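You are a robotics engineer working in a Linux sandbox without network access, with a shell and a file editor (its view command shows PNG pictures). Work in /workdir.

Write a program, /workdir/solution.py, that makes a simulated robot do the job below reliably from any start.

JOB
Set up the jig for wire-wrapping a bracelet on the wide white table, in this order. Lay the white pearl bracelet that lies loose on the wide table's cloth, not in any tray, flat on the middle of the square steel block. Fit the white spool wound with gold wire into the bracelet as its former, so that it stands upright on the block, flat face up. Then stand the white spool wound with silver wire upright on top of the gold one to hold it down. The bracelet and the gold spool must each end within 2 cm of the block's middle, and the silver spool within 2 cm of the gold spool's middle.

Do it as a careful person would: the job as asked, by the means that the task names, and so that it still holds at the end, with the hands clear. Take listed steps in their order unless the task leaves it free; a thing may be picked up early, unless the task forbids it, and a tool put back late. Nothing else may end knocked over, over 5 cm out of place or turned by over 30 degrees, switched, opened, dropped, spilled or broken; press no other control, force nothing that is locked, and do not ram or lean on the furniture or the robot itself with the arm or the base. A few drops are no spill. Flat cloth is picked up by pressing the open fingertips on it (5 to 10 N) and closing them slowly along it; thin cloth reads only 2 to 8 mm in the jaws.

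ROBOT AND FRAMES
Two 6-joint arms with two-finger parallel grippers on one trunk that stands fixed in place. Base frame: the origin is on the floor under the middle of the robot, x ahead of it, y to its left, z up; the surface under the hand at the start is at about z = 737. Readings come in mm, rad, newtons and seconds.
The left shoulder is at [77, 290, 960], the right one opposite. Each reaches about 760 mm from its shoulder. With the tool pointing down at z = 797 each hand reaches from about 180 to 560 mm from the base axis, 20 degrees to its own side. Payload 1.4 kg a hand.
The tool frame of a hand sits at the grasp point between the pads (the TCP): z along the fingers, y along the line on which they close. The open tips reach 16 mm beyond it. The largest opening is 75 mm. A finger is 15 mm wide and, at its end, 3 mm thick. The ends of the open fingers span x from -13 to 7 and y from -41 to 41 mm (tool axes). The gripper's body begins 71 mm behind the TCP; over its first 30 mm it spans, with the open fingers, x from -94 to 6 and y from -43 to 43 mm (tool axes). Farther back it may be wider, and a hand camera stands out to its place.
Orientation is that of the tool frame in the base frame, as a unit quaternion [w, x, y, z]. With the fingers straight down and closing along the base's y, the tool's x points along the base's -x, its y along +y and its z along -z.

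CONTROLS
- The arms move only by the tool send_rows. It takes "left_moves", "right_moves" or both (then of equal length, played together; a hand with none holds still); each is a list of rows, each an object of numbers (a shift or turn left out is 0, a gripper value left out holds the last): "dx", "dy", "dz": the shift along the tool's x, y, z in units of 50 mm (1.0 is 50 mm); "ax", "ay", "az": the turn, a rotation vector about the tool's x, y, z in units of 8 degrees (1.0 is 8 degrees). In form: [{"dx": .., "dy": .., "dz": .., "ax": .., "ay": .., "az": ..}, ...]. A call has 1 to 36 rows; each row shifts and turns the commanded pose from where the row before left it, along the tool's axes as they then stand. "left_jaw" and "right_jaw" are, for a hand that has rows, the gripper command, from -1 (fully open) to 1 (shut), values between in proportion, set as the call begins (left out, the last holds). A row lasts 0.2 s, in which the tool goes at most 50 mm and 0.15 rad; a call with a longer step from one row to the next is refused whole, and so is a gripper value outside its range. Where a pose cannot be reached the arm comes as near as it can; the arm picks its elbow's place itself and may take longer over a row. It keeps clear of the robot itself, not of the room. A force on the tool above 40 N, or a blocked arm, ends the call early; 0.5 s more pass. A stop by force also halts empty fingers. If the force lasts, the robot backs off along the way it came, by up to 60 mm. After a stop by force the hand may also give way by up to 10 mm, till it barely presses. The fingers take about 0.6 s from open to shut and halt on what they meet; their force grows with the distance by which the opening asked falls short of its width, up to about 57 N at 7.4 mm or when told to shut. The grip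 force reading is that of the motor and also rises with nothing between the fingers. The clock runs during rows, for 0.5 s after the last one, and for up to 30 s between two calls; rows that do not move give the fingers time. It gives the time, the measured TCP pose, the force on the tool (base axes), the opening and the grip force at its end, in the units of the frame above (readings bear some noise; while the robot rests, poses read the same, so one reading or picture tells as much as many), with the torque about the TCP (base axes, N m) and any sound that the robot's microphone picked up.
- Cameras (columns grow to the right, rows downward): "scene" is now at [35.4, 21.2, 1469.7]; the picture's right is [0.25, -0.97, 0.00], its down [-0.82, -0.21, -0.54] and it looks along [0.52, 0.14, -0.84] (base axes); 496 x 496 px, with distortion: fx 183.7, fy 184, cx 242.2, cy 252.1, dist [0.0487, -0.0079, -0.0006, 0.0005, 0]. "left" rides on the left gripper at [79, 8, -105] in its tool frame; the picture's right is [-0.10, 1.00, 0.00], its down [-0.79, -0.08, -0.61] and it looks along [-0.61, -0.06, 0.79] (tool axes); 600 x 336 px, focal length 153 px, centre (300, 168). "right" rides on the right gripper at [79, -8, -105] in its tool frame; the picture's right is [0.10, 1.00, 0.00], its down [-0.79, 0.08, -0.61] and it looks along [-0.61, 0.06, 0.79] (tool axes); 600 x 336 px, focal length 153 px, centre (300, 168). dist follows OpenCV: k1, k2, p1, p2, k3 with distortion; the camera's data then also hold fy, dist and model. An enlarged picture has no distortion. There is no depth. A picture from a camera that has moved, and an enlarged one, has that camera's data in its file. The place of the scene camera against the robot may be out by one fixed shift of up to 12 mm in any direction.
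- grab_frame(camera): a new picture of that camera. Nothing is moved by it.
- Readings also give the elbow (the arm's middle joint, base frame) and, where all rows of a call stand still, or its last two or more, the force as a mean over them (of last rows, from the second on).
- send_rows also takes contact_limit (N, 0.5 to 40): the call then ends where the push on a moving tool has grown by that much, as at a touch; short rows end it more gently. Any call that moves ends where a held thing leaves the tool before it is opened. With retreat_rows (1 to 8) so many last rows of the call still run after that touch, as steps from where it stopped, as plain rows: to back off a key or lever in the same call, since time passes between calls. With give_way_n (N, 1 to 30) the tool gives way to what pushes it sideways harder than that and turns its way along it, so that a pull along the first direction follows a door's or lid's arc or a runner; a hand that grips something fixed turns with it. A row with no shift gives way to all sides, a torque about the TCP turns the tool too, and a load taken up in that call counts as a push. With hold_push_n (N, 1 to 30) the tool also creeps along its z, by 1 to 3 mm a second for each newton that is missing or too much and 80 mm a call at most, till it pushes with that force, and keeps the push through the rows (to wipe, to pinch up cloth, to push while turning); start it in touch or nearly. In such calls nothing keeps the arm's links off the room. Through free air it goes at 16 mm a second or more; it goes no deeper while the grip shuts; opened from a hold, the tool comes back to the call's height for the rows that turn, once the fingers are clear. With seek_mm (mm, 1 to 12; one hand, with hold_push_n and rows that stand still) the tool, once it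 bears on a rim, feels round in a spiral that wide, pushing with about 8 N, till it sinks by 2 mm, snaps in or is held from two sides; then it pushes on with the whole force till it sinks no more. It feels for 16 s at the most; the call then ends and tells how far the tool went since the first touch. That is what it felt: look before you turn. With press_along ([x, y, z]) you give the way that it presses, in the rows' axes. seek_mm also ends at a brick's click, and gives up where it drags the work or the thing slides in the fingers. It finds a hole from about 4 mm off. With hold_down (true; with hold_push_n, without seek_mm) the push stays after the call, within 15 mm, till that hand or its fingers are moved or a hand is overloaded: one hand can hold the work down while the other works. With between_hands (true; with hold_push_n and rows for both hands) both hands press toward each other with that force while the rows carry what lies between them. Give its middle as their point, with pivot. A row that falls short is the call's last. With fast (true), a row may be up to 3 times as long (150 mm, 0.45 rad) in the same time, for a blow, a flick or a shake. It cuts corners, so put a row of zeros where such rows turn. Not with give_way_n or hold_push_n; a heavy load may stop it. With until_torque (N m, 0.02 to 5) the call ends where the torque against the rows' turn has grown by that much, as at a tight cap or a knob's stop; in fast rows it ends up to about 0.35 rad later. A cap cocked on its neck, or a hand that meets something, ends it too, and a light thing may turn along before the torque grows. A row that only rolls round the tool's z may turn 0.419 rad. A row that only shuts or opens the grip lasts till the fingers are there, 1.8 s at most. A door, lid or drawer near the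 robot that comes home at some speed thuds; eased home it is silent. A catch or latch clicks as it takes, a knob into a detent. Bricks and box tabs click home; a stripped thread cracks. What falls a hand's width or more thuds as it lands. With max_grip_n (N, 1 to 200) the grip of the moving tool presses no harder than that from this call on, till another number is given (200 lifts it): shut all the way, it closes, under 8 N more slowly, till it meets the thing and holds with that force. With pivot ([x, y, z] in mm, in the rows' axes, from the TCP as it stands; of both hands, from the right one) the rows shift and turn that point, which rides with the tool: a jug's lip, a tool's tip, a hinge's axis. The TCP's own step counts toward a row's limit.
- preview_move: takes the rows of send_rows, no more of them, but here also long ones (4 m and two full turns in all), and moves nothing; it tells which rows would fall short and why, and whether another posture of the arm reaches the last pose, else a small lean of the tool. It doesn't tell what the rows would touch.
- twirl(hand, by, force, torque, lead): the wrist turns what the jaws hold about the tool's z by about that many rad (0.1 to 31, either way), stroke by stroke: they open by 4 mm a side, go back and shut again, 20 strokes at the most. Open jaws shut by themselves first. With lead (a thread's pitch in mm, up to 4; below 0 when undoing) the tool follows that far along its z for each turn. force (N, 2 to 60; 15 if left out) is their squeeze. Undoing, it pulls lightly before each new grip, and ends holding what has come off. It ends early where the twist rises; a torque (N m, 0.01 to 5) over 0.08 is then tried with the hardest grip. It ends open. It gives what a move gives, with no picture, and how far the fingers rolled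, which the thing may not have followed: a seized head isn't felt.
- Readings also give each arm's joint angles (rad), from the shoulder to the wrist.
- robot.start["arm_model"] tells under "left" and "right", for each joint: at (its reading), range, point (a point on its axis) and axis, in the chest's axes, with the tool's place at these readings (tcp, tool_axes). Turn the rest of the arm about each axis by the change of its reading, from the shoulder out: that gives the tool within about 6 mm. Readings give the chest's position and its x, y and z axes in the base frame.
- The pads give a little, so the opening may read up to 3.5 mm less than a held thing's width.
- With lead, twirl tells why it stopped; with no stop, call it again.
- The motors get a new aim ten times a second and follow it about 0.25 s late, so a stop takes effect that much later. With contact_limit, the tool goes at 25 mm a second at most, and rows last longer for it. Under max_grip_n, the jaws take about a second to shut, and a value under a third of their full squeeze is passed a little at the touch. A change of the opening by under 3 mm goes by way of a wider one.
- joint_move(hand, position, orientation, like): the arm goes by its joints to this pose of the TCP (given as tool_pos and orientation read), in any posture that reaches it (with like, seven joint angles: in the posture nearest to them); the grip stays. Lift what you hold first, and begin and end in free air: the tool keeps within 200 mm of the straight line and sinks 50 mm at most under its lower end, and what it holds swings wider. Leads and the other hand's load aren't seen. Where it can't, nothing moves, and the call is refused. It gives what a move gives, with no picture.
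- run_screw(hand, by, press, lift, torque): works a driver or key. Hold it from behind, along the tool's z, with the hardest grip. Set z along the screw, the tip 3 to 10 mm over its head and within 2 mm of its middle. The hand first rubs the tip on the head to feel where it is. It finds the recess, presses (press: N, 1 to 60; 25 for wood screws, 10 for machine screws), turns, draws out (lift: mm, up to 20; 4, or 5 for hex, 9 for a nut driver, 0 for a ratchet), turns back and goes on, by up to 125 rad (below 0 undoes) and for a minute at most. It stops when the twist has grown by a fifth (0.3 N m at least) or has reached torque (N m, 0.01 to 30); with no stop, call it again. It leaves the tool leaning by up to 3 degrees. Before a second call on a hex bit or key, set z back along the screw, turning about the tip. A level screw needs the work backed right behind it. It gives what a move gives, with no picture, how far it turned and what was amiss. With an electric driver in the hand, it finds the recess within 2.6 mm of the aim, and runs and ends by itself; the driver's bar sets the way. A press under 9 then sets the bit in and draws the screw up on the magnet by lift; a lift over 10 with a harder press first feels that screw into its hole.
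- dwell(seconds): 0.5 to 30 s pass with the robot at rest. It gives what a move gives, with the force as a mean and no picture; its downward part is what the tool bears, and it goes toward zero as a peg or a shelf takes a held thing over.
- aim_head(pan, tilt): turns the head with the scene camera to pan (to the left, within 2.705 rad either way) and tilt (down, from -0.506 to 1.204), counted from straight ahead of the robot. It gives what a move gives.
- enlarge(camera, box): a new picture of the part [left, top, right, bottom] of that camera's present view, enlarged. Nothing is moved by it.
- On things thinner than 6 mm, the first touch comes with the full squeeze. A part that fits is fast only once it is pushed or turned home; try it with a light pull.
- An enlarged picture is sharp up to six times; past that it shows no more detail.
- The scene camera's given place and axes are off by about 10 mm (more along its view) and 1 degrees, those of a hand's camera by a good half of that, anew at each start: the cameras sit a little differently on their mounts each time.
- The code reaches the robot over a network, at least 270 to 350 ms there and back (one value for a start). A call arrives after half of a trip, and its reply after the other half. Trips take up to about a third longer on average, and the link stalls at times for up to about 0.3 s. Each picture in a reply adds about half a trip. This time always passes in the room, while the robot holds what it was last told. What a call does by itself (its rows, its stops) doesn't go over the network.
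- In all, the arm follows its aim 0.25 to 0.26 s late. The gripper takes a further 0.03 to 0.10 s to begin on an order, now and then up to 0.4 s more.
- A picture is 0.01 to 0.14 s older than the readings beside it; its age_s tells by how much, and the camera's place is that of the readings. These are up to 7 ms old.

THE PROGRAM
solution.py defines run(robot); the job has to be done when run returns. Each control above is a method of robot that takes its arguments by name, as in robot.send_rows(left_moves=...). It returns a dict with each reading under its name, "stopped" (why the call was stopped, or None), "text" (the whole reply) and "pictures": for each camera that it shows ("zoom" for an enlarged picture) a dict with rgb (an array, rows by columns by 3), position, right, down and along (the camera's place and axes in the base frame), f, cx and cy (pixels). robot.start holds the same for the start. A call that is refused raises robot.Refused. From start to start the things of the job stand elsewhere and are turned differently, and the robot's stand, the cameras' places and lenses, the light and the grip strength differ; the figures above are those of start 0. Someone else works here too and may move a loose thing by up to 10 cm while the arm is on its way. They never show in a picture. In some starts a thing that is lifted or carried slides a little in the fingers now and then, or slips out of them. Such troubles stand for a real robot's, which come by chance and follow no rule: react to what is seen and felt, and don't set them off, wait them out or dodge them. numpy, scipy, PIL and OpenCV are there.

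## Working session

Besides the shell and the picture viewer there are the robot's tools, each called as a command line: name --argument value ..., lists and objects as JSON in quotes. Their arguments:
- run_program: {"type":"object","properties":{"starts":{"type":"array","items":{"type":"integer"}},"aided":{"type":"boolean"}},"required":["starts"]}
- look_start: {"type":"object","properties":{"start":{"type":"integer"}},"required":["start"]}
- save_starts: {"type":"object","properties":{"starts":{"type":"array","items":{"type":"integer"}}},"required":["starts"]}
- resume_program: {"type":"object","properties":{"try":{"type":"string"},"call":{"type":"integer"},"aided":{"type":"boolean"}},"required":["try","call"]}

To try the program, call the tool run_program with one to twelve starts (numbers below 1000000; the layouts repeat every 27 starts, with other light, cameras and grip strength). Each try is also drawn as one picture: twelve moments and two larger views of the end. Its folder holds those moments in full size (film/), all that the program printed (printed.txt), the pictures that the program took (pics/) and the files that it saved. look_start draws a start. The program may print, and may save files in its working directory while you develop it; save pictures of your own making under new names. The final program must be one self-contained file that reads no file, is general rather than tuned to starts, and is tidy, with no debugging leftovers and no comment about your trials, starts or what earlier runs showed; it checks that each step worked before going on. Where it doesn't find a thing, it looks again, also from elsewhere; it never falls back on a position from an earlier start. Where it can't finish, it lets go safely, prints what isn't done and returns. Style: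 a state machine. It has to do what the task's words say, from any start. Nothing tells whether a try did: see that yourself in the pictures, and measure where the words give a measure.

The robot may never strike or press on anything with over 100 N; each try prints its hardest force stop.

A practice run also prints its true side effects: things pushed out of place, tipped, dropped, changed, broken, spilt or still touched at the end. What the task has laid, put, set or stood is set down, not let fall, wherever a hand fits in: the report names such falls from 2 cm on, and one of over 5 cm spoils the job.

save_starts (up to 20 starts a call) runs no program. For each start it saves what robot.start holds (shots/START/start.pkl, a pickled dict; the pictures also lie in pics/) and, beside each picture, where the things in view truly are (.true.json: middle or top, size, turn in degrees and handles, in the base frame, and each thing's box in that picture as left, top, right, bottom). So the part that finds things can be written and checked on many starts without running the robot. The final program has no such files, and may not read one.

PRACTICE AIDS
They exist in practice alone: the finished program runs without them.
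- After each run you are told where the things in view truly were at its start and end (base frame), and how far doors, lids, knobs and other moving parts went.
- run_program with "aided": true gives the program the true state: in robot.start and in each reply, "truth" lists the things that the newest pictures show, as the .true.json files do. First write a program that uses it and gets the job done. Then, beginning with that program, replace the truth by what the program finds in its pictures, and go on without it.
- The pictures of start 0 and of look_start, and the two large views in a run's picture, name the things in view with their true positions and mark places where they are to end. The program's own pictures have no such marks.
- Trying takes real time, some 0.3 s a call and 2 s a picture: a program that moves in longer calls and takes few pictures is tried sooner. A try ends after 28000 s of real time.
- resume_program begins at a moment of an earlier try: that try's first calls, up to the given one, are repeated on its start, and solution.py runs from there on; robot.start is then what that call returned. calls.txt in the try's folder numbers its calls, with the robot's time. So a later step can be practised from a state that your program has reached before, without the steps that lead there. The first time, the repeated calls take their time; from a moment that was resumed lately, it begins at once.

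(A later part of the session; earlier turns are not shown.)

```bash
cd /workdir && head -c 29000 src/f_job.py
```

```text
# ---------------------------------------------------------------- the job

HAND_DEPTHS = (0.88, 0.94, 1.0, 1.06, 1.12)   # a thing's possible distance, as a share of the guess
NEAR_DEPTHS = (0.95, 1.0, 1.05)
ASLANT = leaning(0.42, 8) + leaning(0.85, 12)   # axes of a thing that leans on the block's edge
CARRY_CLEARANCE = 14.0
# The gold spool's low edge comes in this far beyond the bracelet's near side and meets it at most
# this high. It is then turned by these steps, while its lean is eased to this, and the arm's aim
# draws it inward by no more than this.
HOOK_RUN, HOOK_HEIGHT, EASING_DIP, MOST_PULL = 5.0, 6.3, 0.08, 8.0
TWISTS = TWIST_RANGE / 5 * np.array([0] + [-1] * 6 + [1] * 12 + [-1] * 6)
# That draws the bracelet toward the robot, so it is laid a little beyond the block's middle, and
# slid back with the spool if it ends farther from there than this.
HOOK_ALLOWANCE, MOST_STRAY = np.array([5.0, 0.0, 0.0]), 10.0
MOST_ROUNDS, MOST_SETBACKS, MOST_HOOK_TRIES = 40, 16, 6


class Job:
    """The state machine. Each state is a method that returns the next state.

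    After prepare, the states survey, choose, approach, descend, grasp, lift, carry, align, lower,
    release and inspect follow each other once for each thing. For the gold spool, hook, ease_in and
    centre take the place of lower. A thing that is in the way, out of reach or fallen over goes from
    lift (and stand_up) to put_aside instead. A state that fails leads to recover.
    """

    def __init__(self, robot):
        self.robot = robot
        self.failures = (Setback, robot.Refused)
        self.hands = [Hand(robot, "left"), Hand(robot, "right")]
        self.layout = Layout()
        self.rounds = self.setbacks = self.hook_tries = 0
        self.thing = None        # the thing being moved
        self.hand = None         # the hand at work
        self.stance = None       # how it takes the thing
        self.spot = None         # a place where it is set down, if it does not go to its seat
        self.target = None       # pose of what the hand is steering to, in its readings' frame
        self.in_hand = None      # pose of the held thing in the tool frame

    def run(self):
        state = self.prepare
        while state:
            try:
                state = state()
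            except self.failures as setback:
                print(f"{state.__name__}: {setback}")
                self.setbacks += 1
                state = self.recover if self.setbacks < MOST_SETBACKS + 3 else self.let_go

    def prepare(self):
        """Measures how each hand's camera sits."""
        for hand in self.hands:
            hand.calibrate()
        return self.survey

    # ---- finding the things on the table

    def survey(self):
        """Parks the hands and finds the loose things with the scene camera, or else with the hands'."""
        layout = self.layout
        if not layout.pending() or self.setbacks >= MOST_SETBACKS:
            return self.finish
        for hand in self.hands:
            hand.go_home()
        self.robot.aim_head(pan=0.0, tilt=1.0)
        picture = self.robot.grab_frame(camera="scene")["pictures"]["scene"]
        views = []
        for tile in TILES:
            box = box_round(picture, camera_pose(picture), tile, 230.0)
            views.append(View(self.robot.enlarge(camera="scene", box=box)["pictures"]["zoom"]))
        for thing in layout.to_survey():
            found = self.find_in_scene(thing, views)
            if found and thing.misses < 2:
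                thing.show(found)
                layout.note_from_scene(thing, views[0].on_table(found.pose))
            elif not thing.seen or layout.in_the_way() in (None, thing):
                self.scan(thing)
        return self.choose

    def find_in_scene(self, thing, views):
        """The best fit of a thing in the views of all tiles, or None."""
        shape, spread = thing.proper, (20.0, 20.0, 25.0)
        fits = [find(view, shape, tile, TILE_EXTENT, [UP], spread=spread, lean=0.01)
                for view, tile in zip(views, TILES)]
        if thing.disturbed:
            last = flat(thing.seen.p) + UP * TABLE_Z
            view = views[np.argmin(np.linalg.norm(TILES - last, axis=1))]
            fits.append(find(view, shape, last, 120.0, ASLANT, spread=spread, lean=0.2))
        if thing.disturbed or not any(fits):
            fits += [clearest(view, tumbled_fits(view, shape, tile + part, TILE_EXTENT / 2, UP, spread=spread))
                     for view, tile in zip(views, TILES) for part in QUARTERS]
        return best_of(fits)

    def scan(self, thing):
        """Looks for a thing with the hands' cameras, from above each part of the table."""
        thing.misses = 0
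        for tile in TILES:
            hand = min(self.hands, key=lambda hand: length(hand.shoulder - tile))
            hand.move(hand.drawn_in(Pose(tile + [-50, 0, 180], tool_axes(0.0, 0.25))), step=40.0)
            view = hand.look(tile, 200.0)
            hand.go_home()
            fits = fits_near(view, thing.proper, tile, TILE_EXTENT, [hand.up], HAND_DEPTHS)
            for part in QUARTERS:
                fits += tumbled_fits(view, thing.proper, tile + part, TILE_EXTENT / 2, hand.up, NEAR_DEPTHS)
            found = clearest(view, fits)
            if found:
                thing.show(found)
                self.layout.note(thing, hand.to_true(found.pose))
                return
        raise Setback(f"the {thing.name} is not to be found")

    # ---- choosing what to move, where to and how

    def goal(self):
        """The pose at which the thing is to be put down."""
        if self.spot is not None:
            return Pose(self.spot)
        return Pose(flat(self.layout.pose(self.thing.seat).p) + UP * (TABLE_Z + self.thing.seat_level))

    def dip(self):
        return self.thing.dip if self.spot is None else 0.0

    def easiest(self, hands, source, goal, dip, swings=SWINGS):
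        planner = Planner(self.layout, self.thing)
        goal = source if self.thing.fallen else goal
        return min((planner.best(hand, source, goal, dip, swings) for hand in hands), key=lambda way: way[0])

    def choose(self):
        """Takes the next step's thing to its seat, by way of a free spot if no hand reaches both."""
        layout = self.layout
        self.rounds += 1
        if self.rounds > MOST_ROUNDS or self.setbacks >= MOST_SETBACKS:
            return self.finish
        self.thing, self.spot = layout.in_the_way() or layout.pending()[0], None
        aside = self.thing.fallen or self.thing is not layout.pending()[0]
        source, spot = layout.pose(self.thing), Pose(layout.free_spot(self.thing))
        cost, self.stance = self.easiest(self.hands, source, self.goal(), self.dip())
        if aside or cost > 0.5:
            first, stance = self.easiest(self.hands, source, spot, 0.0)
            if aside or max(first, self.easiest(self.hands, spot, self.goal(), self.dip())[0]) < cost - 0.1:
                self.spot, self.stance = spot.p, stance
        self.hand = self.stance.hand
        return self.approach

    # ---- measuring things with a hand's camera

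    def search(self, thing):
        """Finds a thing from where the hand is, or else from higher up, and takes note of it."""
        hand, layout = self.hand, self.layout
        place = hand.from_true(layout.pose(thing))
        covers = [(other.shape, hand.from_true(layout.pose(other))) for other in layout.upon(thing)]
        for extent, higher in ((45.0, 0.0), (140.0, 20.0)):
            hand.rise(hand.pose.p[2] + higher)
            view = hand.look(place.p + UP * thing.shape.face / 2, extent + thing.shape.radius / 2)
            if self.in_hand:
                view.blank_thing(self.thing.shape, self.held())
            if thing.disturbed:
                fits = fits_near(view, thing.proper, place.p, extent, [hand.up, place.axis] + ASLANT,
                                 (0.76, 0.82) + HAND_DEPTHS + (1.18,), lean=0.2)
                ground = flat(place.p) + UP * hand.table
                for part in [np.zeros(3)] if extent < 50 else 60 * circle(1.0, 0.0, 6)[0]:
                    fits += tumbled_fits(view, thing.proper, ground + part, 45.0, hand.up, HAND_DEPTHS)
            else:
                fits = fits_near(view, thing.proper, place.p, extent, [hand.up], HAND_DEPTHS, covers=covers)
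            found = clearest(view, fits)
            if found:
                thing.show(found)
                thing.misses = 0
                self.learn_from(thing, found.pose)
                layout.note_first_sight(thing, hand.to_true(found.pose))
                return found.pose
        thing.lost = True
        thing.misses += 1
        raise Setback(f"the {hand.side} hand does not see the {thing.name}")

    def learn_from(self, thing, pose):
        """A thing that lies as it should tells the table's height and the upright."""
        hand = self.hand
        if thing.disturbed:
            thing.level = max(0.0, pose.p[2] - hand.table)
        else:
            hand.table, hand.up = pose.p[2] - thing.level, unit(hand.up + 2 * pose.axis)

    def track(self, view, thing, covers=()):
        """Renews the pose of the target, which should be about where it was."""
        pose = self.target
        found = (refit(view, thing.shape, pose, 6.0, 0.03, covers)
                 or find(view, thing.shape, pose.p, 25.0, [pose.axis], NEAR_DEPTHS, covers=covers))
        if not found:
            raise Setback(f"the {thing.name} is no longer where it was seen")
        self.target = found.pose
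        if thing.disturbed or abs(found.pose.p[2] - thing.level - self.hand.table) < 6:
            self.learn_from(thing, found.pose)

    def see_target(self):
        middle = self.target.p + self.target.axis * self.thing.shape.height / 2
        self.track(self.hand.look(middle, 48.0), self.thing)

    def held(self):
        return self.hand.pose @ self.in_hand

    def see_held(self, view=None, covers=()):
        """Renews the pose of the thing in the hand, in which it may have slid."""
        shape = self.thing.shape
        view = view or self.hand.look(self.held().outward(UP * shape.height / 2), 50.0)
        pose = self.held()
        found = best_of(fit(view, shape, pose.shifted(slid * self.hand.pose.axis), 4.0, 0.08, covers)
                        for slid in (0, -4, 4, 8))
        if not is_clear(view, found):
            slipped = find(view, shape, pose.p, 20.0, [pose.axis] + ASLANT, NEAR_DEPTHS, lean=0.2)
            found = best_of([found, slipped])
        if found.quality < min(shape.least_quality):
            raise Setback(f"the {self.thing.name} is not seen in the hand")
        self.in_hand = self.hand.pose.inverse() @ found.pose

    def see_both(self):
        """Renews the poses of the held thing and its seat from one picture."""
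        thing, seat = self.thing, self.thing.seat
        middle = (self.held().p + self.target.p) / 2 + UP * thing.shape.height / 3
        view = self.hand.look(middle, seat.shape.radius + length(self.held().p - self.target.p) / 2 + 3)
        self.see_held(view, [(seat.shape, self.target)] if seat is self.layout.bracelet else [])
        inside = [(spool.shape, self.target) for spool in self.layout.stack()[2:]]
        self.track(view, seat, [(thing.shape, self.held())] + inside)
        self.layout.note(seat, self.hand.to_true(self.target))

    # ---- taking a thing

    def hover(self, pose):
        """Brings the open hand to a pose over the table, with the other one out of its way."""
        hand = self.hand
        for other in self.hands:
            if other is not hand:
                other.go_home()
        if abs(hand.wrist(pose)[2] - hand.wrist(hand.pose)[2]) > 2.4:
            hand.go_home()
        hand.rise(hand.table + 100)
        hand.move(hand.drawn_in(pose), step=40.0, **{hand.side + "_jaw": -1.0})
        hand.calibrate()

    def approach(self):
        """Hovers over the thing and measures it; if it has been moved, the choice is made anew."""
        hand, thing, layout = self.hand, self.thing, self.layout
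        expected, shape = hand.from_true(layout.pose(thing)), thing.shape
        self.hover(self.stance.pose(expected).shifted(UP * 90))
        self.target = self.search(thing)
        if length(flat(self.target.p - expected.p)) > 45 or thing.shape is not shape:
            return self.choose
        swings = SWINGS[np.abs(SWINGS - self.stance.swing) < 0.5]
        self.stance = self.easiest([hand], layout.pose(thing), self.goal(), self.dip(), swings)[1]
        if angle(self.stance.pose(self.target).R[:, 1], hand.pose.R[:, 1]) > 1.0:
            return self.choose
        return self.descend

    def descend(self):
        """Steers the open fingers down round the thing, in stages with a look after each."""
        hand, stance = self.hand, self.stance
        pose = stance.pose(self.target)
        hand.move(hand.drawn_in(pose.shifted(UP * 80)), hand.drawn_in(pose.shifted(UP * 35), FULL_SPAN - 5),
                  **{hand.side + "_jaw": 1 - 2 * stance.grip.opening / FULL_OPENING})
        self.see_target()
        hand.move(hand.drawn_in(hand.command.turned(turn_vector(stance.pose(self.target).R @ hand.pose.R.T),
                                                    hand.pose.p), FULL_SPAN - 2))
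        for height in stance.grip.stages:
            hand.steer(stance.pad, stance.pose(self.target).outward(stance.pad) + height * hand.up, 1.5)
            self.see_target()
        return self.grasp

    def grasp(self):
        """Shuts the fingers and checks, by their opening and by sight, that they hold the thing."""
        hand, thing = self.hand, self.thing
        self.layout.note(thing, hand.to_true(self.target))
        self.in_hand = hand.pose.inverse() @ self.target
        hand.set_opening(0.0, SQUEEZE)
        if not self.is_holding():
            raise Setback(f"the fingers missed the {thing.name}")
        self.see_held()
        self.hook_tries = 0
        return self.lift

    def is_holding(self):
        least, most = self.stance.grip.held
        return least < self.hand.opening < most and self.hand.squeeze > SQUEEZE / 4

    # ---- carrying it

    def holding_pose(self, place, dip, swing=None):
        """The tool's pose that holds the thing ready to go down, its underside centred on a place."""
        hand, held = self.hand, self.held()
        pose = hand.pose.turned(tipping(held.axis, hand.up), held.p)
        excess = tilt_of(pose) - np.clip(tilt_of(pose), LEAST_TILT, MOST_TILT)
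        pose = pose.turned(excess * pose.R[:, 1], held.p)
        heading = hand.heading(place) + (self.stance.swing if swing is None else swing)
        pose = pose.turned(hand.up * (heading - heading_of(pose)), held.p)
        return pose.turned(tipping(hand.up, hand.dipped(place, dip)), held.p).shifted(place - held.p)

    def droop(self):
        """How far the held thing's lowest edge is below the middle of its underside."""
        return self.thing.shape.radius * np.sin(angle(self.held().axis, self.hand.up))

    def hoist(self, height):
        """Raises the held thing till its lowest edge is about that far over the table."""
        hand = self.hand
        for _ in range(3):
            lacking = hand.table + height - self.held().p[2] + self.droop()
            if lacking > 4:
                hand.move(hand.drawn_in(hand.command.shifted(UP * lacking), FULL_SPAN - 3), step=10.0)

    def ferry(self, goal):
        """Takes the held thing to over a place, no higher than what it has to pass."""
        hand, start = self.hand, self.held().p
        path = start + np.linspace(0, 1, 30)[:, None] * flat(goal - start)
        relief = self.layout.relief(self.thing, self.thing.shape.radius + 25)(path)
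        heights = CARRY_CLEARANCE + np.maximum.accumulate(np.maximum(relief, Spool.height))
        for height in np.unique(heights):
            self.hoist(height)
            end = flat(path[heights == height][-1]) + UP * (hand.table + height + max(4.0, self.droop()))
            hand.move(hand.drawn_in(self.holding_pose(end, self.dip()), FULL_SPAN - 5), step=20.0)

    def lift(self):
        """Raises the thing and checks that it has come along."""
        self.hoist(max(self.thing.level, Spool.height) + CARRY_CLEARANCE)
        self.see_held()
        return self.stand_up if self.thing.fallen else self.carry if self.spot is None else self.put_aside

    def stand_up(self):
        """Turns a fallen spool as near to upright as the hand can; it settles once it is let go."""
        hand, thing = self.hand, self.thing
        self.in_hand, thing.shape = self.in_hand @ thing.shape.frame, thing.proper
        planner, spot = Planner(self.layout, thing), hand.from_true(Pose(self.spot)).p
        present = heading_of(hand.pose) - hand.heading(hand.pose.p)

        def cost(swing):
            strain = planner.strain(hand, self.holding_pose(spot, 0.0, swing))
            return strain + abs(swing) + 2 * abs(swing - present)
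        self.stance.swing = min(SWINGS, key=cost)
        hand.move(hand.drawn_in(self.holding_pose(self.held().p, 0.0), FULL_SPAN - 5), step=20.0)
        return self.put_aside

    def carry(self):
        """Takes the thing to over its seat, and follows the seat if that has been moved."""
        hand, seat = self.hand, self.thing.seat
        for _ in range(3):
            self.ferry(self.goal().p)
            self.see_held()
            self.target = self.search(seat)
            if hand.overreach(self.holding_pose(self.seat_point() + UP * 10, 0.0)) > SPARE_SPAN - 2:
                self.thing.spare += 8.0
                raise Setback(f"the {seat.name} is out of reach with this grip")
            if length(flat(self.target.p - self.held().p)) < 25:
                break
        return self.align

    # ---- putting it down

    def seat_point(self):
        """Where the middle of the held thing's underside is to go."""
        thing, target = self.thing, self.target
        if self.spot is not None:
            return target.p
        if thing is self.layout.bracelet:
            target = target.shifted(HOOK_ALLOWANCE)
        return target.p + target.axis * (thing.seat_level - thing.seat.level)

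    def offset(self):
        """From the seat to the held thing's underside: sideways as a vector, and the height."""
        offset = self.held().p - self.seat_point()
        height = offset @ self.target.axis
        return offset - height * self.target.axis, height

    def align(self):
        """Brings the held thing to just over its seat, at the lean with which it goes down."""
        hand, thing = self.hand, self.thing
        self.see_both()
        run = HOOK_RUN if thing.dip else 0.0
        beyond = -run * hand.inward(self.target.p)
        lean = tipping(self.held().axis, hand.dipped(self.target.p, thing.dip))
        aside, above = self.offset()
        pose = hand.command.turned(lean, self.held().p).shifted(beyond - aside + UP * min(0, 22 - above))
        hand.move(hand.drawn_in(pose, FULL_SPAN - 2), step=10.0)
        for extra in (7.0, 0.0, 0.0) if thing.dip else (7.0, 1.0):
            self.see_both()
            height = HOOK_HEIGHT + self.droop() + run * hand.slope(self.in_hand.p) + extra
            hand.steer(self.in_hand.p, self.seat_point() + beyond + height * hand.up, 1.0 if run else 2.0)
        return self.hook if thing.dip else self.lower

    def touch_down(self):
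        """Sinks till the held thing bears on what is under it."""
        hand = self.hand
        for _ in range(14):
            hand.nudge(self.in_hand.p, down=2.5)
            gap = self.offset()[1] - self.droop()
            if hand.load() > (BEARING if gap < 1.0 else PRESSING):
                break

    def lower(self):
        """Sets the thing down on its seat."""
        self.see_both()
        self.touch_down()
        return self.release

    def hook(self):
        """The spool's low edge catches inside the bracelet and draws it along, which centres the two."""
        hand = self.hand
        self.see_both()
        start, inward = self.target.p, hand.inward(self.target.p)
        for pull in (3.0 * inward - self.offset()[0], 2.0 * inward, 2.0 * inward, 2.0 * inward):
            hand.nudge(self.in_hand.p, pull)
            self.see_both()
            if self.offset()[0] @ inward > 2.0:
                return self.unhook
            if (self.target.p - start) @ inward > 1.0:
                break
        return self.ease_in

    def ease_in(self):
        """The fit is snug: the spool bears lightly and is turned to and fro till it slips in."""
        hand = self.hand
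        inward, draw = hand.inward(self.target.p), 0.0
        for count, twist in enumerate(TWISTS):
            held, before = self.held(), self.target.p
            righting = tipping(held.axis, hand.dipped(held.p, EASING_DIP))
            pose = hand.command.turned(twist * held.axis + 0.3 * righting, held.p)
            if twist and hand.overreach(pose) < SPARE_SPAN - 1:
                hand.move(pose)
            for _ in range(6):
                down = 2.0 if hand.load() < BEARING - 1.5 + 0.2 * count else 0.0
                pull = draw + 0.2 * down if (hand.command.p - hand.pose.p) @ inward < MOST_PULL else 0.0
                if down or pull:
                    hand.nudge(self.in_hand.p, pull * inward, down)
                draw = 0.0
            self.see_both()
            aside, above = self.offset()
            if above + self.droop() < Bracelet.height - 1.8:
                return self.centre
            if aside @ inward > 2.5:
                break
            draw = 0.8 if (self.target.p - before) @ inward < 0.5 else 0.0
        return self.unhook

    def centre(self):
        """Sets the spool down in the bracelet, and slides the two to the block's middle if need be."""
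        hand, layout = self.hand, self.layout
        for slides_left in (2, 1, 0):
            self.touch_down()
            self.see_both()
            aside, above = self.offset()
            if above + max(self.droop(), 3.0) > Bracelet.height - 1.0 or length(aside) > 5.0:
                return self.unhook
            wanted = flat(hand.from_true(layout.pose(layout.block)).p - self.target.p)
            if length(wanted) < MOST_STRAY or not slides_left:
                return self.release
            before = self.held().p
            hand.move(hand.drawn_in(hand.command.shifted(wanted), FULL_SPAN - 2), step=3.0)
            self.target = self.target.shifted(flat(self.held().p - before))

    def unhook(self):
        """Lifts the spool clear of the bracelet for another try."""
        self.hook_tries += 1
        if self.hook_tries >= MOST_HOOK_TRIES:
            raise Setback("the gold spool does not go into the bracelet")
        self.hand.relax()
        self.hoist(self.thing.seat_level + 18)
        return self.align

    def put_aside(self):
        """Sets the thing down on the spot chosen for it."""
        hand = self.hand
        self.ferry(self.spot)
        self.target = hand.from_true(Pose(self.spot))
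        hand.steer(self.in_hand.p, self.target.p + (12 + self.droop()) * hand.up, 3.0)
        self.touch_down()
        return self.release

    def release(self):
        """Opens the fingers and lifts them clear."""
        hand, thing = self.hand, self.thing
        hand.relax()
        self.layout.note(thing, hand.to_true(self.held().with_axis(hand.up)))
        hand.set_opening(self.stance.grip.opening)
        self.in_hand = None
        thing.placed = self.spot is None
        self.layout.doubtful |= thing.placed
        thing.level = thing.seat_level if thing.placed else self.spot[2] - TABLE_Z
        thing.disturbed = thing.fallen or not thing.placed and thing.level > 3
        hand.rise(hand.pose.p[2] + 55)
        return self.inspect if thing.placed else self.revisit

    # ---- checking the stack

    def measure_stack(self):
        """The poses of the block, the bracelet and the top spool (None if not seen), and what is amiss."""
        hand, layout = self.hand, self.layout
        stack = layout.stack()
        guesses = {thing: hand.from_true(layout.pose(thing)) for thing in stack}
        view = hand.look(guesses[layout.bracelet].p + UP * 8, 80.0)
        poses = {}
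        for thing in stack[2:][-1:] + [layout.bracelet, layout.block]:
            shape, guess = thing.shape, guesses[thing]
            covers = [(other.shape, guesses[other]) for other in stack[1:] if other is not thing]
            found = best_of([refit(view, shape, guess, 6.0, 0.15, covers),
                             find(view, shape, guess.p, 25.0, [hand.up], NEAR_DEPTHS, 10.0, 0.15, covers)])
            poses[thing] = found and found.pose
            guesses[thing] = poses[thing] or guess
        return poses, layout.fault(poses, view.camera.p)

    def inspect(self):
        """Measures the stack, again from farther back if it seems amiss, and undoes what is amiss."""
        hand, layout = self.hand, self.layout
        poses, fault = self.measure_stack()
        if fault:
            hand.move(hand.drawn_in(hand.command.shifted(25 * hand.inward(hand.pose.p) + 20 * UP)))
            poses, fault = self.measure_stack()
        layout.doubtful = False
        for thing, pose in poses.items():
            if pose:
                layout.note(thing, hand.to_true(pose))
        if not fault:
            return self.survey
        print(f"inspect: the {fault.name} is not as it should be")
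        self.setbacks += 1
        layout.undo(fault)
        for thing, pose in poses.items():
            thing.lost = not pose and not thing.placed
        return self.survey

    def revisit(self):
        """Brings the empty hand over the stack, which may have been disturbed."""
        layout = self.layout
        if not layout.bracelet.placed or not (layout.doubtful or layout.bracelet.lost):
            return self.survey
        top = layout.pose(layout.stack()[-1])
        self.hand = hand = min(self.hands, key=lambda hand: length(hand.shoulder - top.p))
        self.hover(Pose(hand.from_true(top).p + UP * 80, tool_axes(hand.heading(top.p), 0.45)))
        with suppress(Setback):
            self.search(layout.block)
        return self.inspect

    # ---- when a step has failed

    def recover(self):
        """Puts back what is still held, or looks where it has got to."""
        if not self.hand:
            return self.survey
        hand, thing, layout = self.hand, self.thing, self.layout
        with suppress(Setback):
            hand.relax()
        if not self.in_hand:
            return self.revisit
        layout.doubtful = True
        if self.is_holding():
            self.spot = layout.pose(thing).p
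            return self.put_aside
        layout.note(thing, hand.to_true(self.held().with_axis(hand.up)))
        thing.level = layout.ground(thing)
        self.in_hand, thing.disturbed = None, True
        hand.set_opening(self.stance.grip.opening)
        hand.rise(hand.table + 100)
        with suppress(Setback):
            self.search(thing)
        return self.revisit

    def let_go(self):
        """The last resort: sets down what is held just where it is."""
        if self.in_hand:
            with suppress(*self.failures):
                for _ in range(40):
                    if self.hand.load() < PRESSING:
                        self.hand.nudge(self.in_hand.p, down=4.0)
            with suppress(*self.failures):
                self.hand.set_opening(self.stance.grip.opening)
        return self.finish

    def finish(self):
        """Parks the hands and tells what is not done."""
        for hand in self.hands:
            with suppress(*self.failures):
                hand.go_home()
        names = [thing.name for thing in self.layout.pending()]
        print("Not done: placing the " + ", the ".join(names) + "." if names else "The jig is set up.")


def run(robot):
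    Job(robot).run()
```

```bash
cd /workdir && cat probe4.py; cat src/z_dev.py; for s in 39 22; do echo "=== $s"; grep -v " mv " runs/028_start$s/trace.txt | grep -E "^!!|scene|choose|search|DROP" | cut -c1-170 | tail -22; done
```

```text
# ---- probe: drops things over the block's edge
_carry = Job.carry
def _tru(s):
    T = s.robot.grab_frame(camera='scene').get('truth') or []
    T = T['things'] if isinstance(T, dict) else T
    return ' '.join(f"{t['name'][:5]}{t['centre']}t{t['tilt']}" for t in T if t['name'] in ('pearl bracelet', 'wire spool', 'steel bench block'))
def carry(s):
    if not hasattr(s, 'rng'):
        s.rng = np.random.default_rng(int(abs(s.robot.start['left_tool_pos'][0]) * 10) + SEED); s.drops = dict(DROPS)
    name = s.thing.name[:4]
    if s.drops.get(name, 0) <= 0: return _carry(s)
    s.drops[name] -= 1
    block = s.layout.pose(s.layout.block); r = s.rng
    for _ in range(50):
        d = r.uniform(-2, 16) if name != 'silv' or r.random() < 0.5 else r.uniform(-22, -5)
        spot = block.outward(turn(UP * np.pi / 2 * r.integers(4)) @ np.array([50 + d, r.uniform(-30, 30), 0]))
        if all(length(flat(spot - s.layout.pose(t).p)) > 75 for t in s.layout.pending()[1:]) and s.hand.overreach(s.holding_pose(spot + UP * 45, 0)) < 15: break
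    s.ferry(spot); s.hand.set_opening(s.stance.grip.opening + 0)
    s.hand.move(s.hand.drawn_in(s.hand.command.shifted(UP * 12 + 0.5 * flat(block.p - spot))))
    _say('DROP', name, spot, _tru(s)); _print('DROP', name, _TXT[-1][-150:])
    raise Setback('dropped by the probe')
Job.carry = carry


# ================= development recorder
import pickle as _pickle, traceback as _tb
np.set_printoptions(precision=1, suppress=True, linewidth=200)
_LOG, _TXT = [], []
def _say(*a): _TXT.append(' '.join(str(x) for x in a))
class _Rec:
    def __init__(s, r): s._r = r; s.start = r.start; s.Refused = r.Refused; s.n = 0
    def __getattr__(s, name):
        f = getattr(s._r, name)
        def call(**k):
            r = f(**k); s.n += 1; _LOG.append(dict(n=s.n, call=name, args=k, r=r, fits=[]))
            return r
        return call
_move = Hand.move
def _m(self, *p, **k):
    b = self.pose.p
    try: _move(self, *p, **k)
    finally:
        r = _LOG[-1]['r']
        _say(f"   {_LOG[-1]['n']} mv {self.side[0]} t{r['t']} p", self.pose.p, 'd', self.pose.p - b, 'lag', self.pose.p - self.command.p, 'F', r[self.side + '_force'], 'w', self.opening, r[self.side + '_gripper_force'], f'span {self.span(self.command):.0f}', r['stopped'] or '', [l for l in r['text'].split('\n') if 'sound' in l or 'hear' in l] or '')
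Hand.move = _m
_fit = fit
def fit(view, shape, guess, *a, **k):
    f = _fit(view, shape, guess, *a, **k)
    e = [e for e in _LOG if e['call'] == 'enlarge'][-1]
    e['cam'] = (view.camera.p, view.camera.R)
    e['fits'].append((type(shape).__name__, getattr(shape, 'golden', None) is True, f.pose.p, f.pose.R, f.quality, f.seen, guess.p, guess.R))
    return f
def _wrap(name, after=None):
    g = getattr(Job, name)
    def w(self, *a, **k):
        if not after: _say('==', name, self.thing.name if self.thing else '')
        r = g(self, *a, **k)
        if after: after(self, r, *a)
        return r
    w.__name__ = name; setattr(Job, name, w)
def _lean(a, b): return np.degrees(tipping(a, b))[:2]
def _q():
    e = [e for e in _LOG if e['call'] == 'enlarge'][-1]
    return f"{e['n']} " + ' '.join(f'{f[0][:2]}{f[4]:.2f}/{f[5]:.1f}' for f in e['fits'][-5:])
for _n in 'prepare stand_up survey approach descend grasp lift carry align hook ease_in centre unhook lower put_aside release recover revisit inspect finish let_go'.split():
    if hasattr(Job, _n): _wrap(_n)
_wrap('choose', lambda s, r: s.thing and _say('choose', s.thing.name, s.hand.side, 'tilt', round(np.degrees(s.stance.tilt)), 'swing', round(np.degrees(s.stance.swing)), s.stance.side, 'spot', s.spot, [s.layout.pose(t).p[:2] for t in s.layout.things], s.layout.scene_error()))
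_wrap('search', lambda s, r, t, *a: _say('  search', t.name, r.p, 'lean', _lean(UP, r.axis), _q(), 'mount', s.hand.mount.p - s.hand.told_mount.p))
_wrap('track', lambda s, r, v, t, *a: _say('  track', t.name, s.target.p, 'lean', _lean(UP, s.target.axis), _q()))
_wrap('see_held', lambda s, r, *a: _say('  held', s.in_hand.p, 'lean', _lean(s.hand.up, s.held().axis), _q()))
_wrap('see_both', lambda s, r, *a: _rel(s, 'G' if s.thing.dip else 'OFF'))
def _stack(s, r):
    poses = r[0]
    t = ' '.join(f"{th.name[:5]} " + (f"{(poses[th.seat].inverse() @ p).p - UP * (th.seat_level - th.seat.level)} {np.degrees(angle(p.axis, poses[th.seat].axis)):.1f}" if p and th.seat and poses[th.seat] else ('ok' if p else 'NONE')) for th, p in poses.items())
    e = [e for e in _LOG if e['call'] == 'enlarge'][-1]; b = {}
    for f in e['fits']: b[f[0][:2]] = max(b.get(f[0][:2], 0), f[4])
    _say('  REL', t, e['n'], ' '.join(f'{k}{v:.2f}' for k, v in b.items()))
_wrap('measure_stack', _stack)
_nfs = Layout.note_from_scene
def _n2(s, t, p):
    _nfs(s, t, p); e = [e for e in _LOG if e['call'] == 'enlarge'][-1]
    q = sorted([(f[4], length(flat(f[2] - p.p))) for f in e['fits'] if f[0] == type(t.shape).__name__ and f[1] == (getattr(t.shape, 'golden', None) is True)], reverse=True)
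    _say('  scene', t.name, p.p[:2], f'FALLEN {np.degrees(np.arctan2(p.R[1,0],p.R[0,0])):.0f}' if t.fallen else '', f"q {max([a for a, d in q if d < 15] + [0]):.2f} other {max([a for a, d in q if d >= 15] + [0]):.2f}")
Layout.note_from_scene = _n2
_cal = Hand.calibrate
def _c(s):
    q = s.mount_quality; _cal(s)
    if q <= 0.65: _say('  calib', s.side, round(s.mount_quality, 2), s.mount.p - s.told_mount.p, _q())
Hand.calibrate = _c
_print = print
def print(*a):
    _say('!!', *a); _print(*a)
def run(robot):
    _pickle.dump(robot.start, open('start.pkl', 'wb'))
    try: Job(_Rec(robot)).run()
    except Exception: print(_tb.format_exc())
    _dump()
def _dump():
    open('trace.txt', 'w').write('\n'.join(_TXT) + '\n')
    for e in _LOG:
        for p in e['r'].get('pictures', {}).values(): p['rgb'] = cv2.imencode('.png', p['rgb'])[1]
    _pickle.dump(_LOG, open('log.pkl', 'wb'))
def _truth():
    e = [e for e in _LOG if e['call'] == 'enlarge'][-1]; T = e['r'].get('truth')
    if not T: return None
    T = T['things'] if isinstance(T, dict) else T
    ring = [t for t in T if t['name'] == 'pearl bracelet']; sp = [t for t in T if t['name'] == 'wire spool']
    if not ring or not sp: return None
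    r = np.array(ring[0]['centre']); s = min(sp, key=lambda t: length(np.array(t['centre']) - r))
    return r, np.array(s['centre']), s['tilt'], ring[0]['tilt'], (s['yaw'] - ring[0]['yaw']) % 30, ring[0]['yaw']
def _rel(s, tag='INS'):
    inward = s.hand.inward(s.target.p); side = np.cross(UP, inward); aside, above = s.offset()
    lean = s.held().axis - s.target.axis; lag = s.hand.pose.p - s.hand.command.p
    txt = f"  {tag} out {-aside @ inward:.1f} lat {aside @ side:.1f} h {above:.1f} lean {np.degrees(lean @ inward):.1f} {np.degrees(lean @ side):.1f} lag {-lag @ inward:.0f} {lag @ side:.0f} {lag[2]:.0f} ring {-(s.target.p - s.hand.shoulder) @ inward:.1f}"
    t = _truth() if tag == 'G' else None
    if t:
        d = t[1] - 13 * unit(UP + flat(lean)) - t[0] + 4 * UP
        txt += f" | T {-d @ inward:.1f} {d @ side:.1f} {d[2]:.0f} tilt {t[2]} {t[3]} rel {t[4]:.0f} ry {t[5]:.0f}"
    _say(txt)
=== 39
choose gold spool left tilt 30 swing 0 0.0 spot [ 440. -135.  745.] [array([478.9,  13.1]), array([472.9,  13.8]), array([530.2, -55. ]), array([465.3, 150.6])] [ 10.6 -2
  search gold spool [530.2 -55.3 749.5] lean [-2.9 -2. ] 287 Sp0.12/1.0 Sp0.24/1.0 Sp0.28/1.0 Sp0.27/1.0 Sp0.31/1.0 mount [-0.5 -1.5  6.5]
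choose gold spool left tilt 30 swing 0 0.0 spot [ 440. -135.  745.] [array([478.9,  13.1]), array([472.9,  13.8]), array([530.2, -55.3]), array([465.3, 150.6])] [ 10.6 -2
  search gold spool [529.8 -55.7 749.7] lean [-3. -2.] 289 Sp0.15/1.0 Sp0.25/1.0 Sp0.29/1.0 Sp0.30/1.0 Sp0.30/1.0 mount [-0.5 -1.5  6.5]
choose gold spool left tilt 30 swing 0 0.0 spot [ 440. -135.  745.] [array([478.9,  13.1]), array([472.9,  13.8]), array([529.8, -55.7]), array([465.3, 150.6])] [ 10.6 -2
  search gold spool [529.7 -55.8 749.8] lean [-2.9 -2. ] 291 Sp0.09/1.0 Sp0.24/1.0 Sp0.28/1.0 Sp0.29/1.0 Sp0.30/1.0 mount [-0.5 -1.5  6.5]
choose gold spool left tilt 30 swing 0 0.0 spot [ 440. -135.  745.] [array([478.9,  13.1]), array([472.9,  13.8]), array([529.7, -55.8]), array([465.3, 150.6])] [ 10.6 -2
  search gold spool [529.8 -55.9 749.7] lean [-3.2 -1.7] 293 Sp0.17/1.0 Sp0.25/1.0 Sp0.29/1.0 Sp0.30/1.0 Sp0.30/1.0 mount [-0.5 -1.5  6.5]
choose gold spool left tilt 30 swing 0 0.0 spot [ 440. -135.  745.] [array([478.9,  13.1]), array([472.9,  13.8]), array([529.8, -55.9]), array([465.3, 150.6])] [ 10.6 -2
  search gold spool [529.9 -55.6 749.5] lean [-3.1 -1.6] 295 Sp0.14/1.0 Sp0.24/1.0 Sp0.28/1.0 Sp0.28/1.0 Sp0.30/1.0 mount [-0.5 -1.5  6.5]
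choose gold spool left tilt 30 swing 0 0.0 spot [ 440. -135.  745.] [array([478.9,  13.1]), array([472.9,  13.8]), array([529.9, -55.6]), array([465.3, 150.6])] [ 10.6 -2
  search gold spool [530.  -55.8 749.7] lean [-3.1 -1.6] 297 Sp0.19/1.0 Sp0.23/1.0 Sp0.26/1.0 Sp0.26/1.0 Sp0.25/1.0 mount [-0.5 -1.5  6.5]
choose gold spool left tilt 30 swing 0 0.0 spot [ 440. -135.  745.] [array([478.9,  13.1]), array([472.9,  13.8]), array([530. , -55.8]), array([465.3, 150.6])] [ 10.6 -2
  search gold spool [530.1 -55.  750.1] lean [-3.  -2.1] 299 Sp0.24/1.0 Sp0.24/1.0 Sp0.26/1.0 Sp0.27/1.0 Sp0.28/1.0 mount [-0.5 -1.5  6.5]
choose gold spool left tilt 30 swing 0 0.0 spot [ 440. -135.  745.] [array([478.9,  13.1]), array([472.9,  13.8]), array([530.1, -55. ]), array([465.3, 150.6])] [ 10.6 -2
  search gold spool [529.8 -55.2 749.8] lean [-2.8 -2. ] 301 Sp0.08/1.0 Sp0.23/1.0 Sp0.26/1.0 Sp0.27/1.0 Sp0.26/1.0 mount [-0.5 -1.5  6.5]
choose gold spool left tilt 30 swing 0 0.0 spot [ 440. -135.  745.] [array([478.9,  13.1]), array([472.9,  13.8]), array([529.8, -55.2]), array([465.3, 150.6])] [ 10.6 -2
  search gold spool [529.8 -55.5 750. ] lean [-3.2 -1.7] 303 Sp0.08/1.0 Sp0.24/1.0 Sp0.26/1.0 Sp0.27/1.0 Sp0.28/1.0 mount [-0.5 -1.5  6.5]
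choose gold spool left tilt 30 swing 0 0.0 spot [ 440. -135.  745.] [array([478.9,  13.1]), array([472.9,  13.8]), array([529.8, -55.5]), array([465.3, 150.6])] [ 10.6 -2
  search gold spool [530.1 -54.8 749.9] lean [-3.3 -1.7] 305 Sp0.07/1.0 Sp0.22/1.0 Sp0.24/1.0 Sp0.27/1.0 Sp0.28/1.0 mount [-0.5 -1.5  6.5]
choose gold spool left tilt 30 swing 0 0.0 spot [ 440. -135.  745.] [array([478.9,  13.1]), array([472.9,  13.8]), array([530.1, -54.8]), array([465.3, 150.6])] [ 10.6 -2
!! Not done: placing the gold spool, the silver spool.
=== 22
choose gold spool left tilt 40 swing 0 0.0 spot [ 367.7 -150.   745. ] [array([433.3,  -9.8]), array([434.9, -10.1]), array([381. , -89.8]), array([367.7, 110.8])] [13.  
  search gold spool [ 373.5 -107.7  750.6] lean [-2.9  0.1] 313 Sp0.07/1.0 Sp0.13/1.0 Sp0.14/1.0 Sp0.09/1.0 Sp0.12/1.0 mount [ 2.9 -7.1  5.4]
choose gold spool right tilt 40 swing 0 0.0 spot [ 367.7 -150.   745. ] [array([433.3,  -9.8]), array([434.9, -10.1]), array([ 373.5, -107.7]), array([367.7, 110.8])] [13
  search gold spool [381.2 -89.8 738.6] lean [-2.1  0.1] 317 Sp0.10/1.0 Sp0.10/1.0 Sp0.17/1.0 Sp0.14/1.0 Sp0.46/1.0 mount [0.3 1.1 2.1]
choose gold spool left tilt 40 swing 0 0.0 spot [ 367.7 -150.   745. ] [array([433.3,  -9.8]), array([434.9, -10.1]), array([381.2, -89.8]), array([367.7, 110.8])] [13.  
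  search gold spool [ 373.3 -107.7  750.4] lean [-2.8  0. ] 321 Sp0.16/1.0 Sp0.14/1.0 Sp0.07/0.9 Sp0.14/1.0 Sp0.12/0.9 mount [ 2.9 -7.1  5.4]
choose gold spool right tilt 40 swing 0 0.0 spot [ 367.7 -150.   745. ] [array([433.3,  -9.8]), array([434.9, -10.1]), array([ 373.3, -107.7]), array([367.7, 110.8])] [13
  search gold spool [381.1 -89.8 738.8] lean [-2.1  0.1] 325 Sp0.11/1.0 Sp0.16/1.0 Sp0.11/1.0 Sp0.13/1.0 Sp0.45/1.0 mount [0.3 1.1 2.1]
choose gold spool left tilt 40 swing 0 0.0 spot [ 367.7 -150.   745. ] [array([433.3,  -9.8]), array([434.9, -10.1]), array([381.1, -89.8]), array([367.7, 110.8])] [13.  
  search gold spool [ 373.7 -107.4  750.6] lean [-2.8 -0. ] 329 Sp0.16/1.0 Sp0.13/1.0 Sp0.15/1.0 Sp0.11/1.0 Sp0.08/1.0 mount [ 2.9 -7.1  5.4]
choose gold spool right tilt 40 swing 0 0.0 spot [ 367.7 -150.   745. ] [array([433.3,  -9.8]), array([434.9, -10.1]), array([ 373.7, -107.4]), array([367.7, 110.8])] [13
  search gold spool [381.1 -89.5 738.7] lean [-2.1  0.1] 333 Sp0.12/1.0 Sp0.11/1.0 Sp0.16/1.0 Sp0.12/1.0 Sp0.47/1.0 mount [0.3 1.1 2.1]
choose gold spool left tilt 40 swing 0 0.0 spot [ 367.7 -150.   745. ] [array([433.3,  -9.8]), array([434.9, -10.1]), array([381.1, -89.5]), array([367.7, 110.8])] [13.  
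  search gold spool [ 373.3 -107.8  750.6] lean [-2.9  0.1] 337 Sp0.16/1.0 Sp0.14/1.0 Sp0.08/1.0 Sp0.12/1.0 Sp0.06/0.9 mount [ 2.9 -7.1  5.4]
choose gold spool right tilt 40 swing 0 0.0 spot [ 367.7 -150.   745. ] [array([433.3,  -9.8]), array([434.9, -10.1]), array([ 373.3, -107.8]), array([367.7, 110.8])] [13
  search gold spool [381.2 -89.7 738.8] lean [-2.1  0.1] 341 Sp0.21/1.0 Sp0.10/1.0 Sp0.20/1.0 Sp0.15/1.0 Sp0.16/1.0 mount [0.3 1.1 2.1]
choose gold spool left tilt 40 swing 0 0.0 spot [ 367.7 -150.   745. ] [array([433.3,  -9.8]), array([434.9, -10.1]), array([381.2, -89.7]), array([367.7, 110.8])] [13.  
  search gold spool [ 373.2 -107.9  750.3] lean [-2.8 -0. ] 345 Sp0.08/0.9 Sp0.13/1.0 Sp0.15/1.0 Sp0.12/1.0 Sp0.15/1.0 mount [ 2.9 -7.1  5.4]
choose gold spool right tilt 40 swing 0 0.0 spot [ 367.7 -150.   745. ] [array([433.3,  -9.8]), array([434.9, -10.1]), array([ 373.2, -107.9]), array([367.7, 110.8])] [13
  search gold spool [381.1 -89.6 738.6] lean [-2.1  0.1] 349 Sp0.12/1.0 Sp0.12/1.0 Sp0.17/1.0 Sp0.15/1.0 Sp0.11/1.0 mount [0.3 1.1 2.1]
choose gold spool right tilt 40 swing 0 0.0 spot [ 367.7 -150.   745. ] [array([433.3,  -9.8]), array([434.9, -10.1]), array([381.1, -89.6]), array([367.7, 110.8])] [13. 
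!! Not done: placing the gold spool, the silver spool.
```

```bash
cd /workdir && for s in 0 4 2; do echo "=== $s"; grep -v " mv " runs/028_start$s/trace.txt | grep -E "^!!|scene|choose|search|DROP" | cut -c1-190 | sed -e 's/array//g' -e 's/mount.*//' | awk '/DROP gold/{f=1} f' | head -24; done
```

```text
=== 0
DROP gold [468.5 -69.4 743.8] pearl[407.0, -77.0, 769.0]t0 steel[409.0, -75.0, 755.0]t0 wire [532.0, -83.0, 758.0]t180 wire [364.0, 41.0, 758.0]t0
!! carry: dropped by the probe
  search steel block [405.6 -74.3 739.2] lean [1.  1.7] 152 Bl0.58/1.0 Bl0.69/1.0 Bl0.58/0.9 Bl0.57/1.0 
  scene gold spool [ 223.7 -263.8]  q 0.40 other 0.38
  scene silver spool [362.2  44.9]  q 0.51 other 0.39
choose gold spool right tilt 42 swing 0 0.0 spot None [([406.1, -73.3]), ([404.4, -77.1]), ([ 218.7, -264.9]), ([357.2,  43.8])] [-5.  -1.1  0. ]
!! approach: the right hand does not see the gold spool
  scene silver spool [362.2  44.9]  q 0.51 other 0.40
choose gold spool right tilt 44 swing -25 0.0 spot None [([406.1, -73.3]), ([404.4, -77.1]), ([ 218.7, -245.5]), ([357.2,  43.8])] [-5.  -1.1  0. ]
!! approach: the right hand does not see the gold spool
  scene gold spool [ 223.7 -263. ]  q 0.40 other 0.39
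  scene silver spool [362.2  44.9]  q 0.51 other 0.40
choose gold spool right tilt 42 swing 0 0.0 spot None [([406.1, -73.3]), ([404.4, -77.1]), ([ 218.7, -264.1]), ([357.2,  43.8])] [-5.  -1.1  0. ]
  search gold spool [ 256.5 -278.3  803.9] lean [ -2.7 -86.6] 192 Sp0.14/1.0 Sp0.16/0.9 Sp0.16/1.0 Sp0.17/1.0 Sp0.36/0.8 
!! descend: the right arm stopped: out of reach
  scene silver spool [362.2  44.9]  q 0.51 other 0.40
choose gold spool left tilt 30 swing -50 0.0 spot None [([406.1, -73.3]), ([404.4, -77.1]), ([ 256.5, -278.3]), ([357.2,  43.8])] [-5.  -1.1  0. ]
!! approach: the left arm stopped: out of reach
  scene silver spool [362.2  44.9]  q 0.51 other 0.40
choose gold spool left tilt 30 swing -50 0.0 spot None [([406.1, -73.3]), ([404.4, -77.1]), ([ 256.5, -278.3]), ([357.2,  43.8])] [-5.  -1.1  0. ]
!! approach: the left arm stopped: out of reach
  scene silver spool [362.2  44.9]  q 0.51 other 0.40
choose gold spool left tilt 30 swing -50 0.0 spot None [([406.1, -73.3]), ([404.4, -77.1]), ([ 256.5, -278.3]), ([357.2,  43.8])] [-5.  -1.1  0. ]
!! approach: the left arm stopped: out of reach
=== 4
DROP gold [364.1 -88.8 745.2] pearl[388.0, -50.0, 769.0]t0 steel[383.0, -52.0, 755.0]t0 wire [361.0, -117.0, 770.0]t29 wire [389.0, 101.0, 758.0]t0
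!! carry: dropped by the probe
  search gold spool [ 367.2 -119.9  747.2] lean [26.  -7.9] 147 Sp0.08/1.0 Sp0.13/1.0 Sp0.08/1.0 Sp0.13/1.0 Sp0.08/0.8 
  search steel block [385.5 -45.6 742.9] lean [-1.  -1.1] 151 Bl0.48/0.9 Bl0.32/0.9 Bl0.31/0.9 Bl0.16/1.0 
  scene silver spool [395.3  98.4]  q 0.00 other 0.43
choose gold spool right tilt 12 swing 0 0.0 spot None [([385.6, -45.4]), ([389.3, -44.5]), ([ 367.2, -119.9]), ([391.4, 101.8])] [-3.9  3.4  0. ]
  search gold spool [ 363.4 -106.9  756. ] lean [27.5 -9.6] 162 Sp0.16/1.0 Sp0.29/1.0 Sp0.28/1.0 Sp0.28/1.0 Sp0.50/1.0 
DROP gold [407.4   7.5 744.7] pearl[388.0, -50.0, 769.0]t0 steel[383.0, -52.0, 755.0]t0 wire [430.0, 64.0, 758.0]t180 wire [386.0, 106.0, 758.0]t0
!! carry: dropped by the probe
  search steel block [386.4 -46.3 743.3] lean [-0.9 -1.3] 194 Bl0.57/1.0 Bl0.58/1.0 Bl0.52/1.0 Bl0.38/0.9 
  scene gold spool [ 346.  -310.5]  q 0.13 other 0.34
  scene silver spool [392.3 103.2]  q 0.45 other 0.42
choose gold spool right tilt 32 swing 0 0.0 spot None [([386.3, -46.4]), ([389.8, -45.8]), ([ 342.1, -307.1]), ([388.4, 106.5])] [-3.9  3.4  0. ]
  search gold spool [ 340.5 -342.7  701.6] lean [-0.9 -4.2] 207 Sp0.11/1.0 Sp0.10/1.0 Sp0.10/1.0 Sp0.11/1.0 Sp0.20/1.0 
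choose gold spool right tilt 40 swing 0 0.0 spot [520.5  15.  745. ] [([386.3, -46.4]), ([389.8, -45.8]), ([ 340.5, -342.7]), ([388.4, 106.5])] [-3.9  3.4  0. ]
!! approach: the right hand does not see the gold spool
  scene silver spool [392.3 103.2]  q 0.45 other 0.42
choose gold spool left tilt -28 swing 0 0.0 spot [228.7   0.  745. ] [([386.3, -46.4]), ([389.8, -45.8]), ([228.7, 197.9]), ([388.3, 106.6])] [-3.9  3.4  0. ]
!! approach: the left hand does not see the gold spool
  scene silver spool [392.3 103.2]  q 0.45 other 0.42
choose gold spool left tilt -28 swing 0 0.0 spot [227.1   0.  745. ] [([386.3, -46.4]), ([389.8, -45.8]), ([227.1, 196. ]), ([388.3, 106.5])] [-3.9  3.4  0. ]
!! approach: the left hand does not see the gold spool
!! survey: the gold spool is not to be found
!! survey: the gold spool is not to be found
=== 2
DROP gold [462.4 156.  745.2] pearl[440.0, 87.0, 769.0]t0 steel[435.0, 87.0, 755.0]t0 wire [474.0, 172.0, 758.0]t0 wire [306.0, 92.0, 758.0]t0
!! carry: dropped by the probe
  search gold spool [480.7 165.5 744.1] lean [-1.1 -1.6] 147 Sp0.12/1.0 Sp0.12/1.0 Sp0.14/1.0 Sp0.12/1.0 Sp0.11/1.0 
  search steel block [438.   82.1 745.3] lean [-0.8 -0.4] 150 Bl0.48/1.0 Bl0.69/1.0 Bl0.51/0.9 Bl0.21/1.0 
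  scene silver spool [303.9 104.8]  q 0.58 other 0.50
choose gold spool left tilt 12 swing -25 0.0 spot None [([437.9,  82.2]), ([442.1,  81.1]), ([480.7, 165.5]), ([314. ,  93.3])] [ 10.1 -11.5   0. ]
  search gold spool [479.3 165.5 742.3] lean [-1.9 -1.8] 161 Sp0.28/1.0 Sp0.17/1.0 Sp0.22/1.0 Sp0.15/1.0 Sp0.14/1.0 
DROP gold [475.9 120.5 744.8] pearl[440.0, 86.0, 769.0]t0 steel[435.0, 87.0, 755.0]t0 wire [480.0, 172.0, 776.0]t113 wire [306.0, 92.0, 758.0]t0
!! carry: dropped by the probe
  search gold spool [490.  175.6 768.1] lean [ 63.6 -18.1] 190 Sp0.08/1.0 Sp0.11/0.9 Sp0.07/1.0 Sp0.08/1.0 Sp0.07/1.0 
  search steel block [438.5  82.  745.9] lean [-0.3 -0.4] 192 Bl0.48/1.0 Bl0.68/1.0 Bl0.56/0.9 Bl0.69/1.0 
  scene silver spool [303.9 104.8]  q 0.58 other 0.17
choose gold spool left tilt 28 swing -98 0.0 spot [314. -15. 745.] [([438.4,  82.1]), ([442.6,  80.2]), ([490. , 175.6]), ([314. ,  93.3])] [ 10.1 -11.5   0. ]
  search gold spool [478.3 179.3 764.8] lean [ 63.6 -15.4] 203 Sp0.24/0.9 Sp0.44/1.0 Sp0.44/1.0 Sp0.44/1.0 Sp0.44/1.0 
  scene gold spool [ 340.2 -210.3]  q 0.00 other 0.40
  scene silver spool [303.9 104.8]  q 0.58 other 0.48
choose gold spool right tilt 36 swing -25 0.0 spot None [([438.4,  82.1]), ([442.6,  80.2]), ([ 350.3, -221.9]), ([314. ,  93.3])] [ 10.1 -11.5   0. ]
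  search gold spool [ 336.5 -205.   708.1] lean [ 0.2 -3.1] 245 Sp0.13/0.7 Sp0.16/1.0 Sp0.13/1.0 Sp0.17/1.0 Sp0.12/1.0 
choose gold spool right tilt 40 swing 0 0.0 spot [314. -15. 745.] [([438.4,  82.1]), ([442.6,  80.2]), ([ 336.5, -205. ]), ([314. ,  93.3])] [ 10.1 -11.5   0. ]
  search gold spool [ 356.5 -256.7  860.9] lean [-19.3 -50.1] 249 Sp0.15/1.0 Sp0.16/1.0 Sp0.18/1.0 Sp0.17/1.0 Sp0.20/1.0 
choose gold spool left tilt 12 swing 0 0.0 spot None [([438.4,  82.1]), ([442.6,  80.2]), ([ 356.5, -256.7]), ([314. ,  93.3])] [ 10.1 -11.5   0. ]
!! approach: the left hand does not see the gold spool
  scene gold spool [ 340.2 -210.3]  q 0.08 other 0.40
  scene silver spool [303.9 104.8]  q 0.58 other 0.48
```

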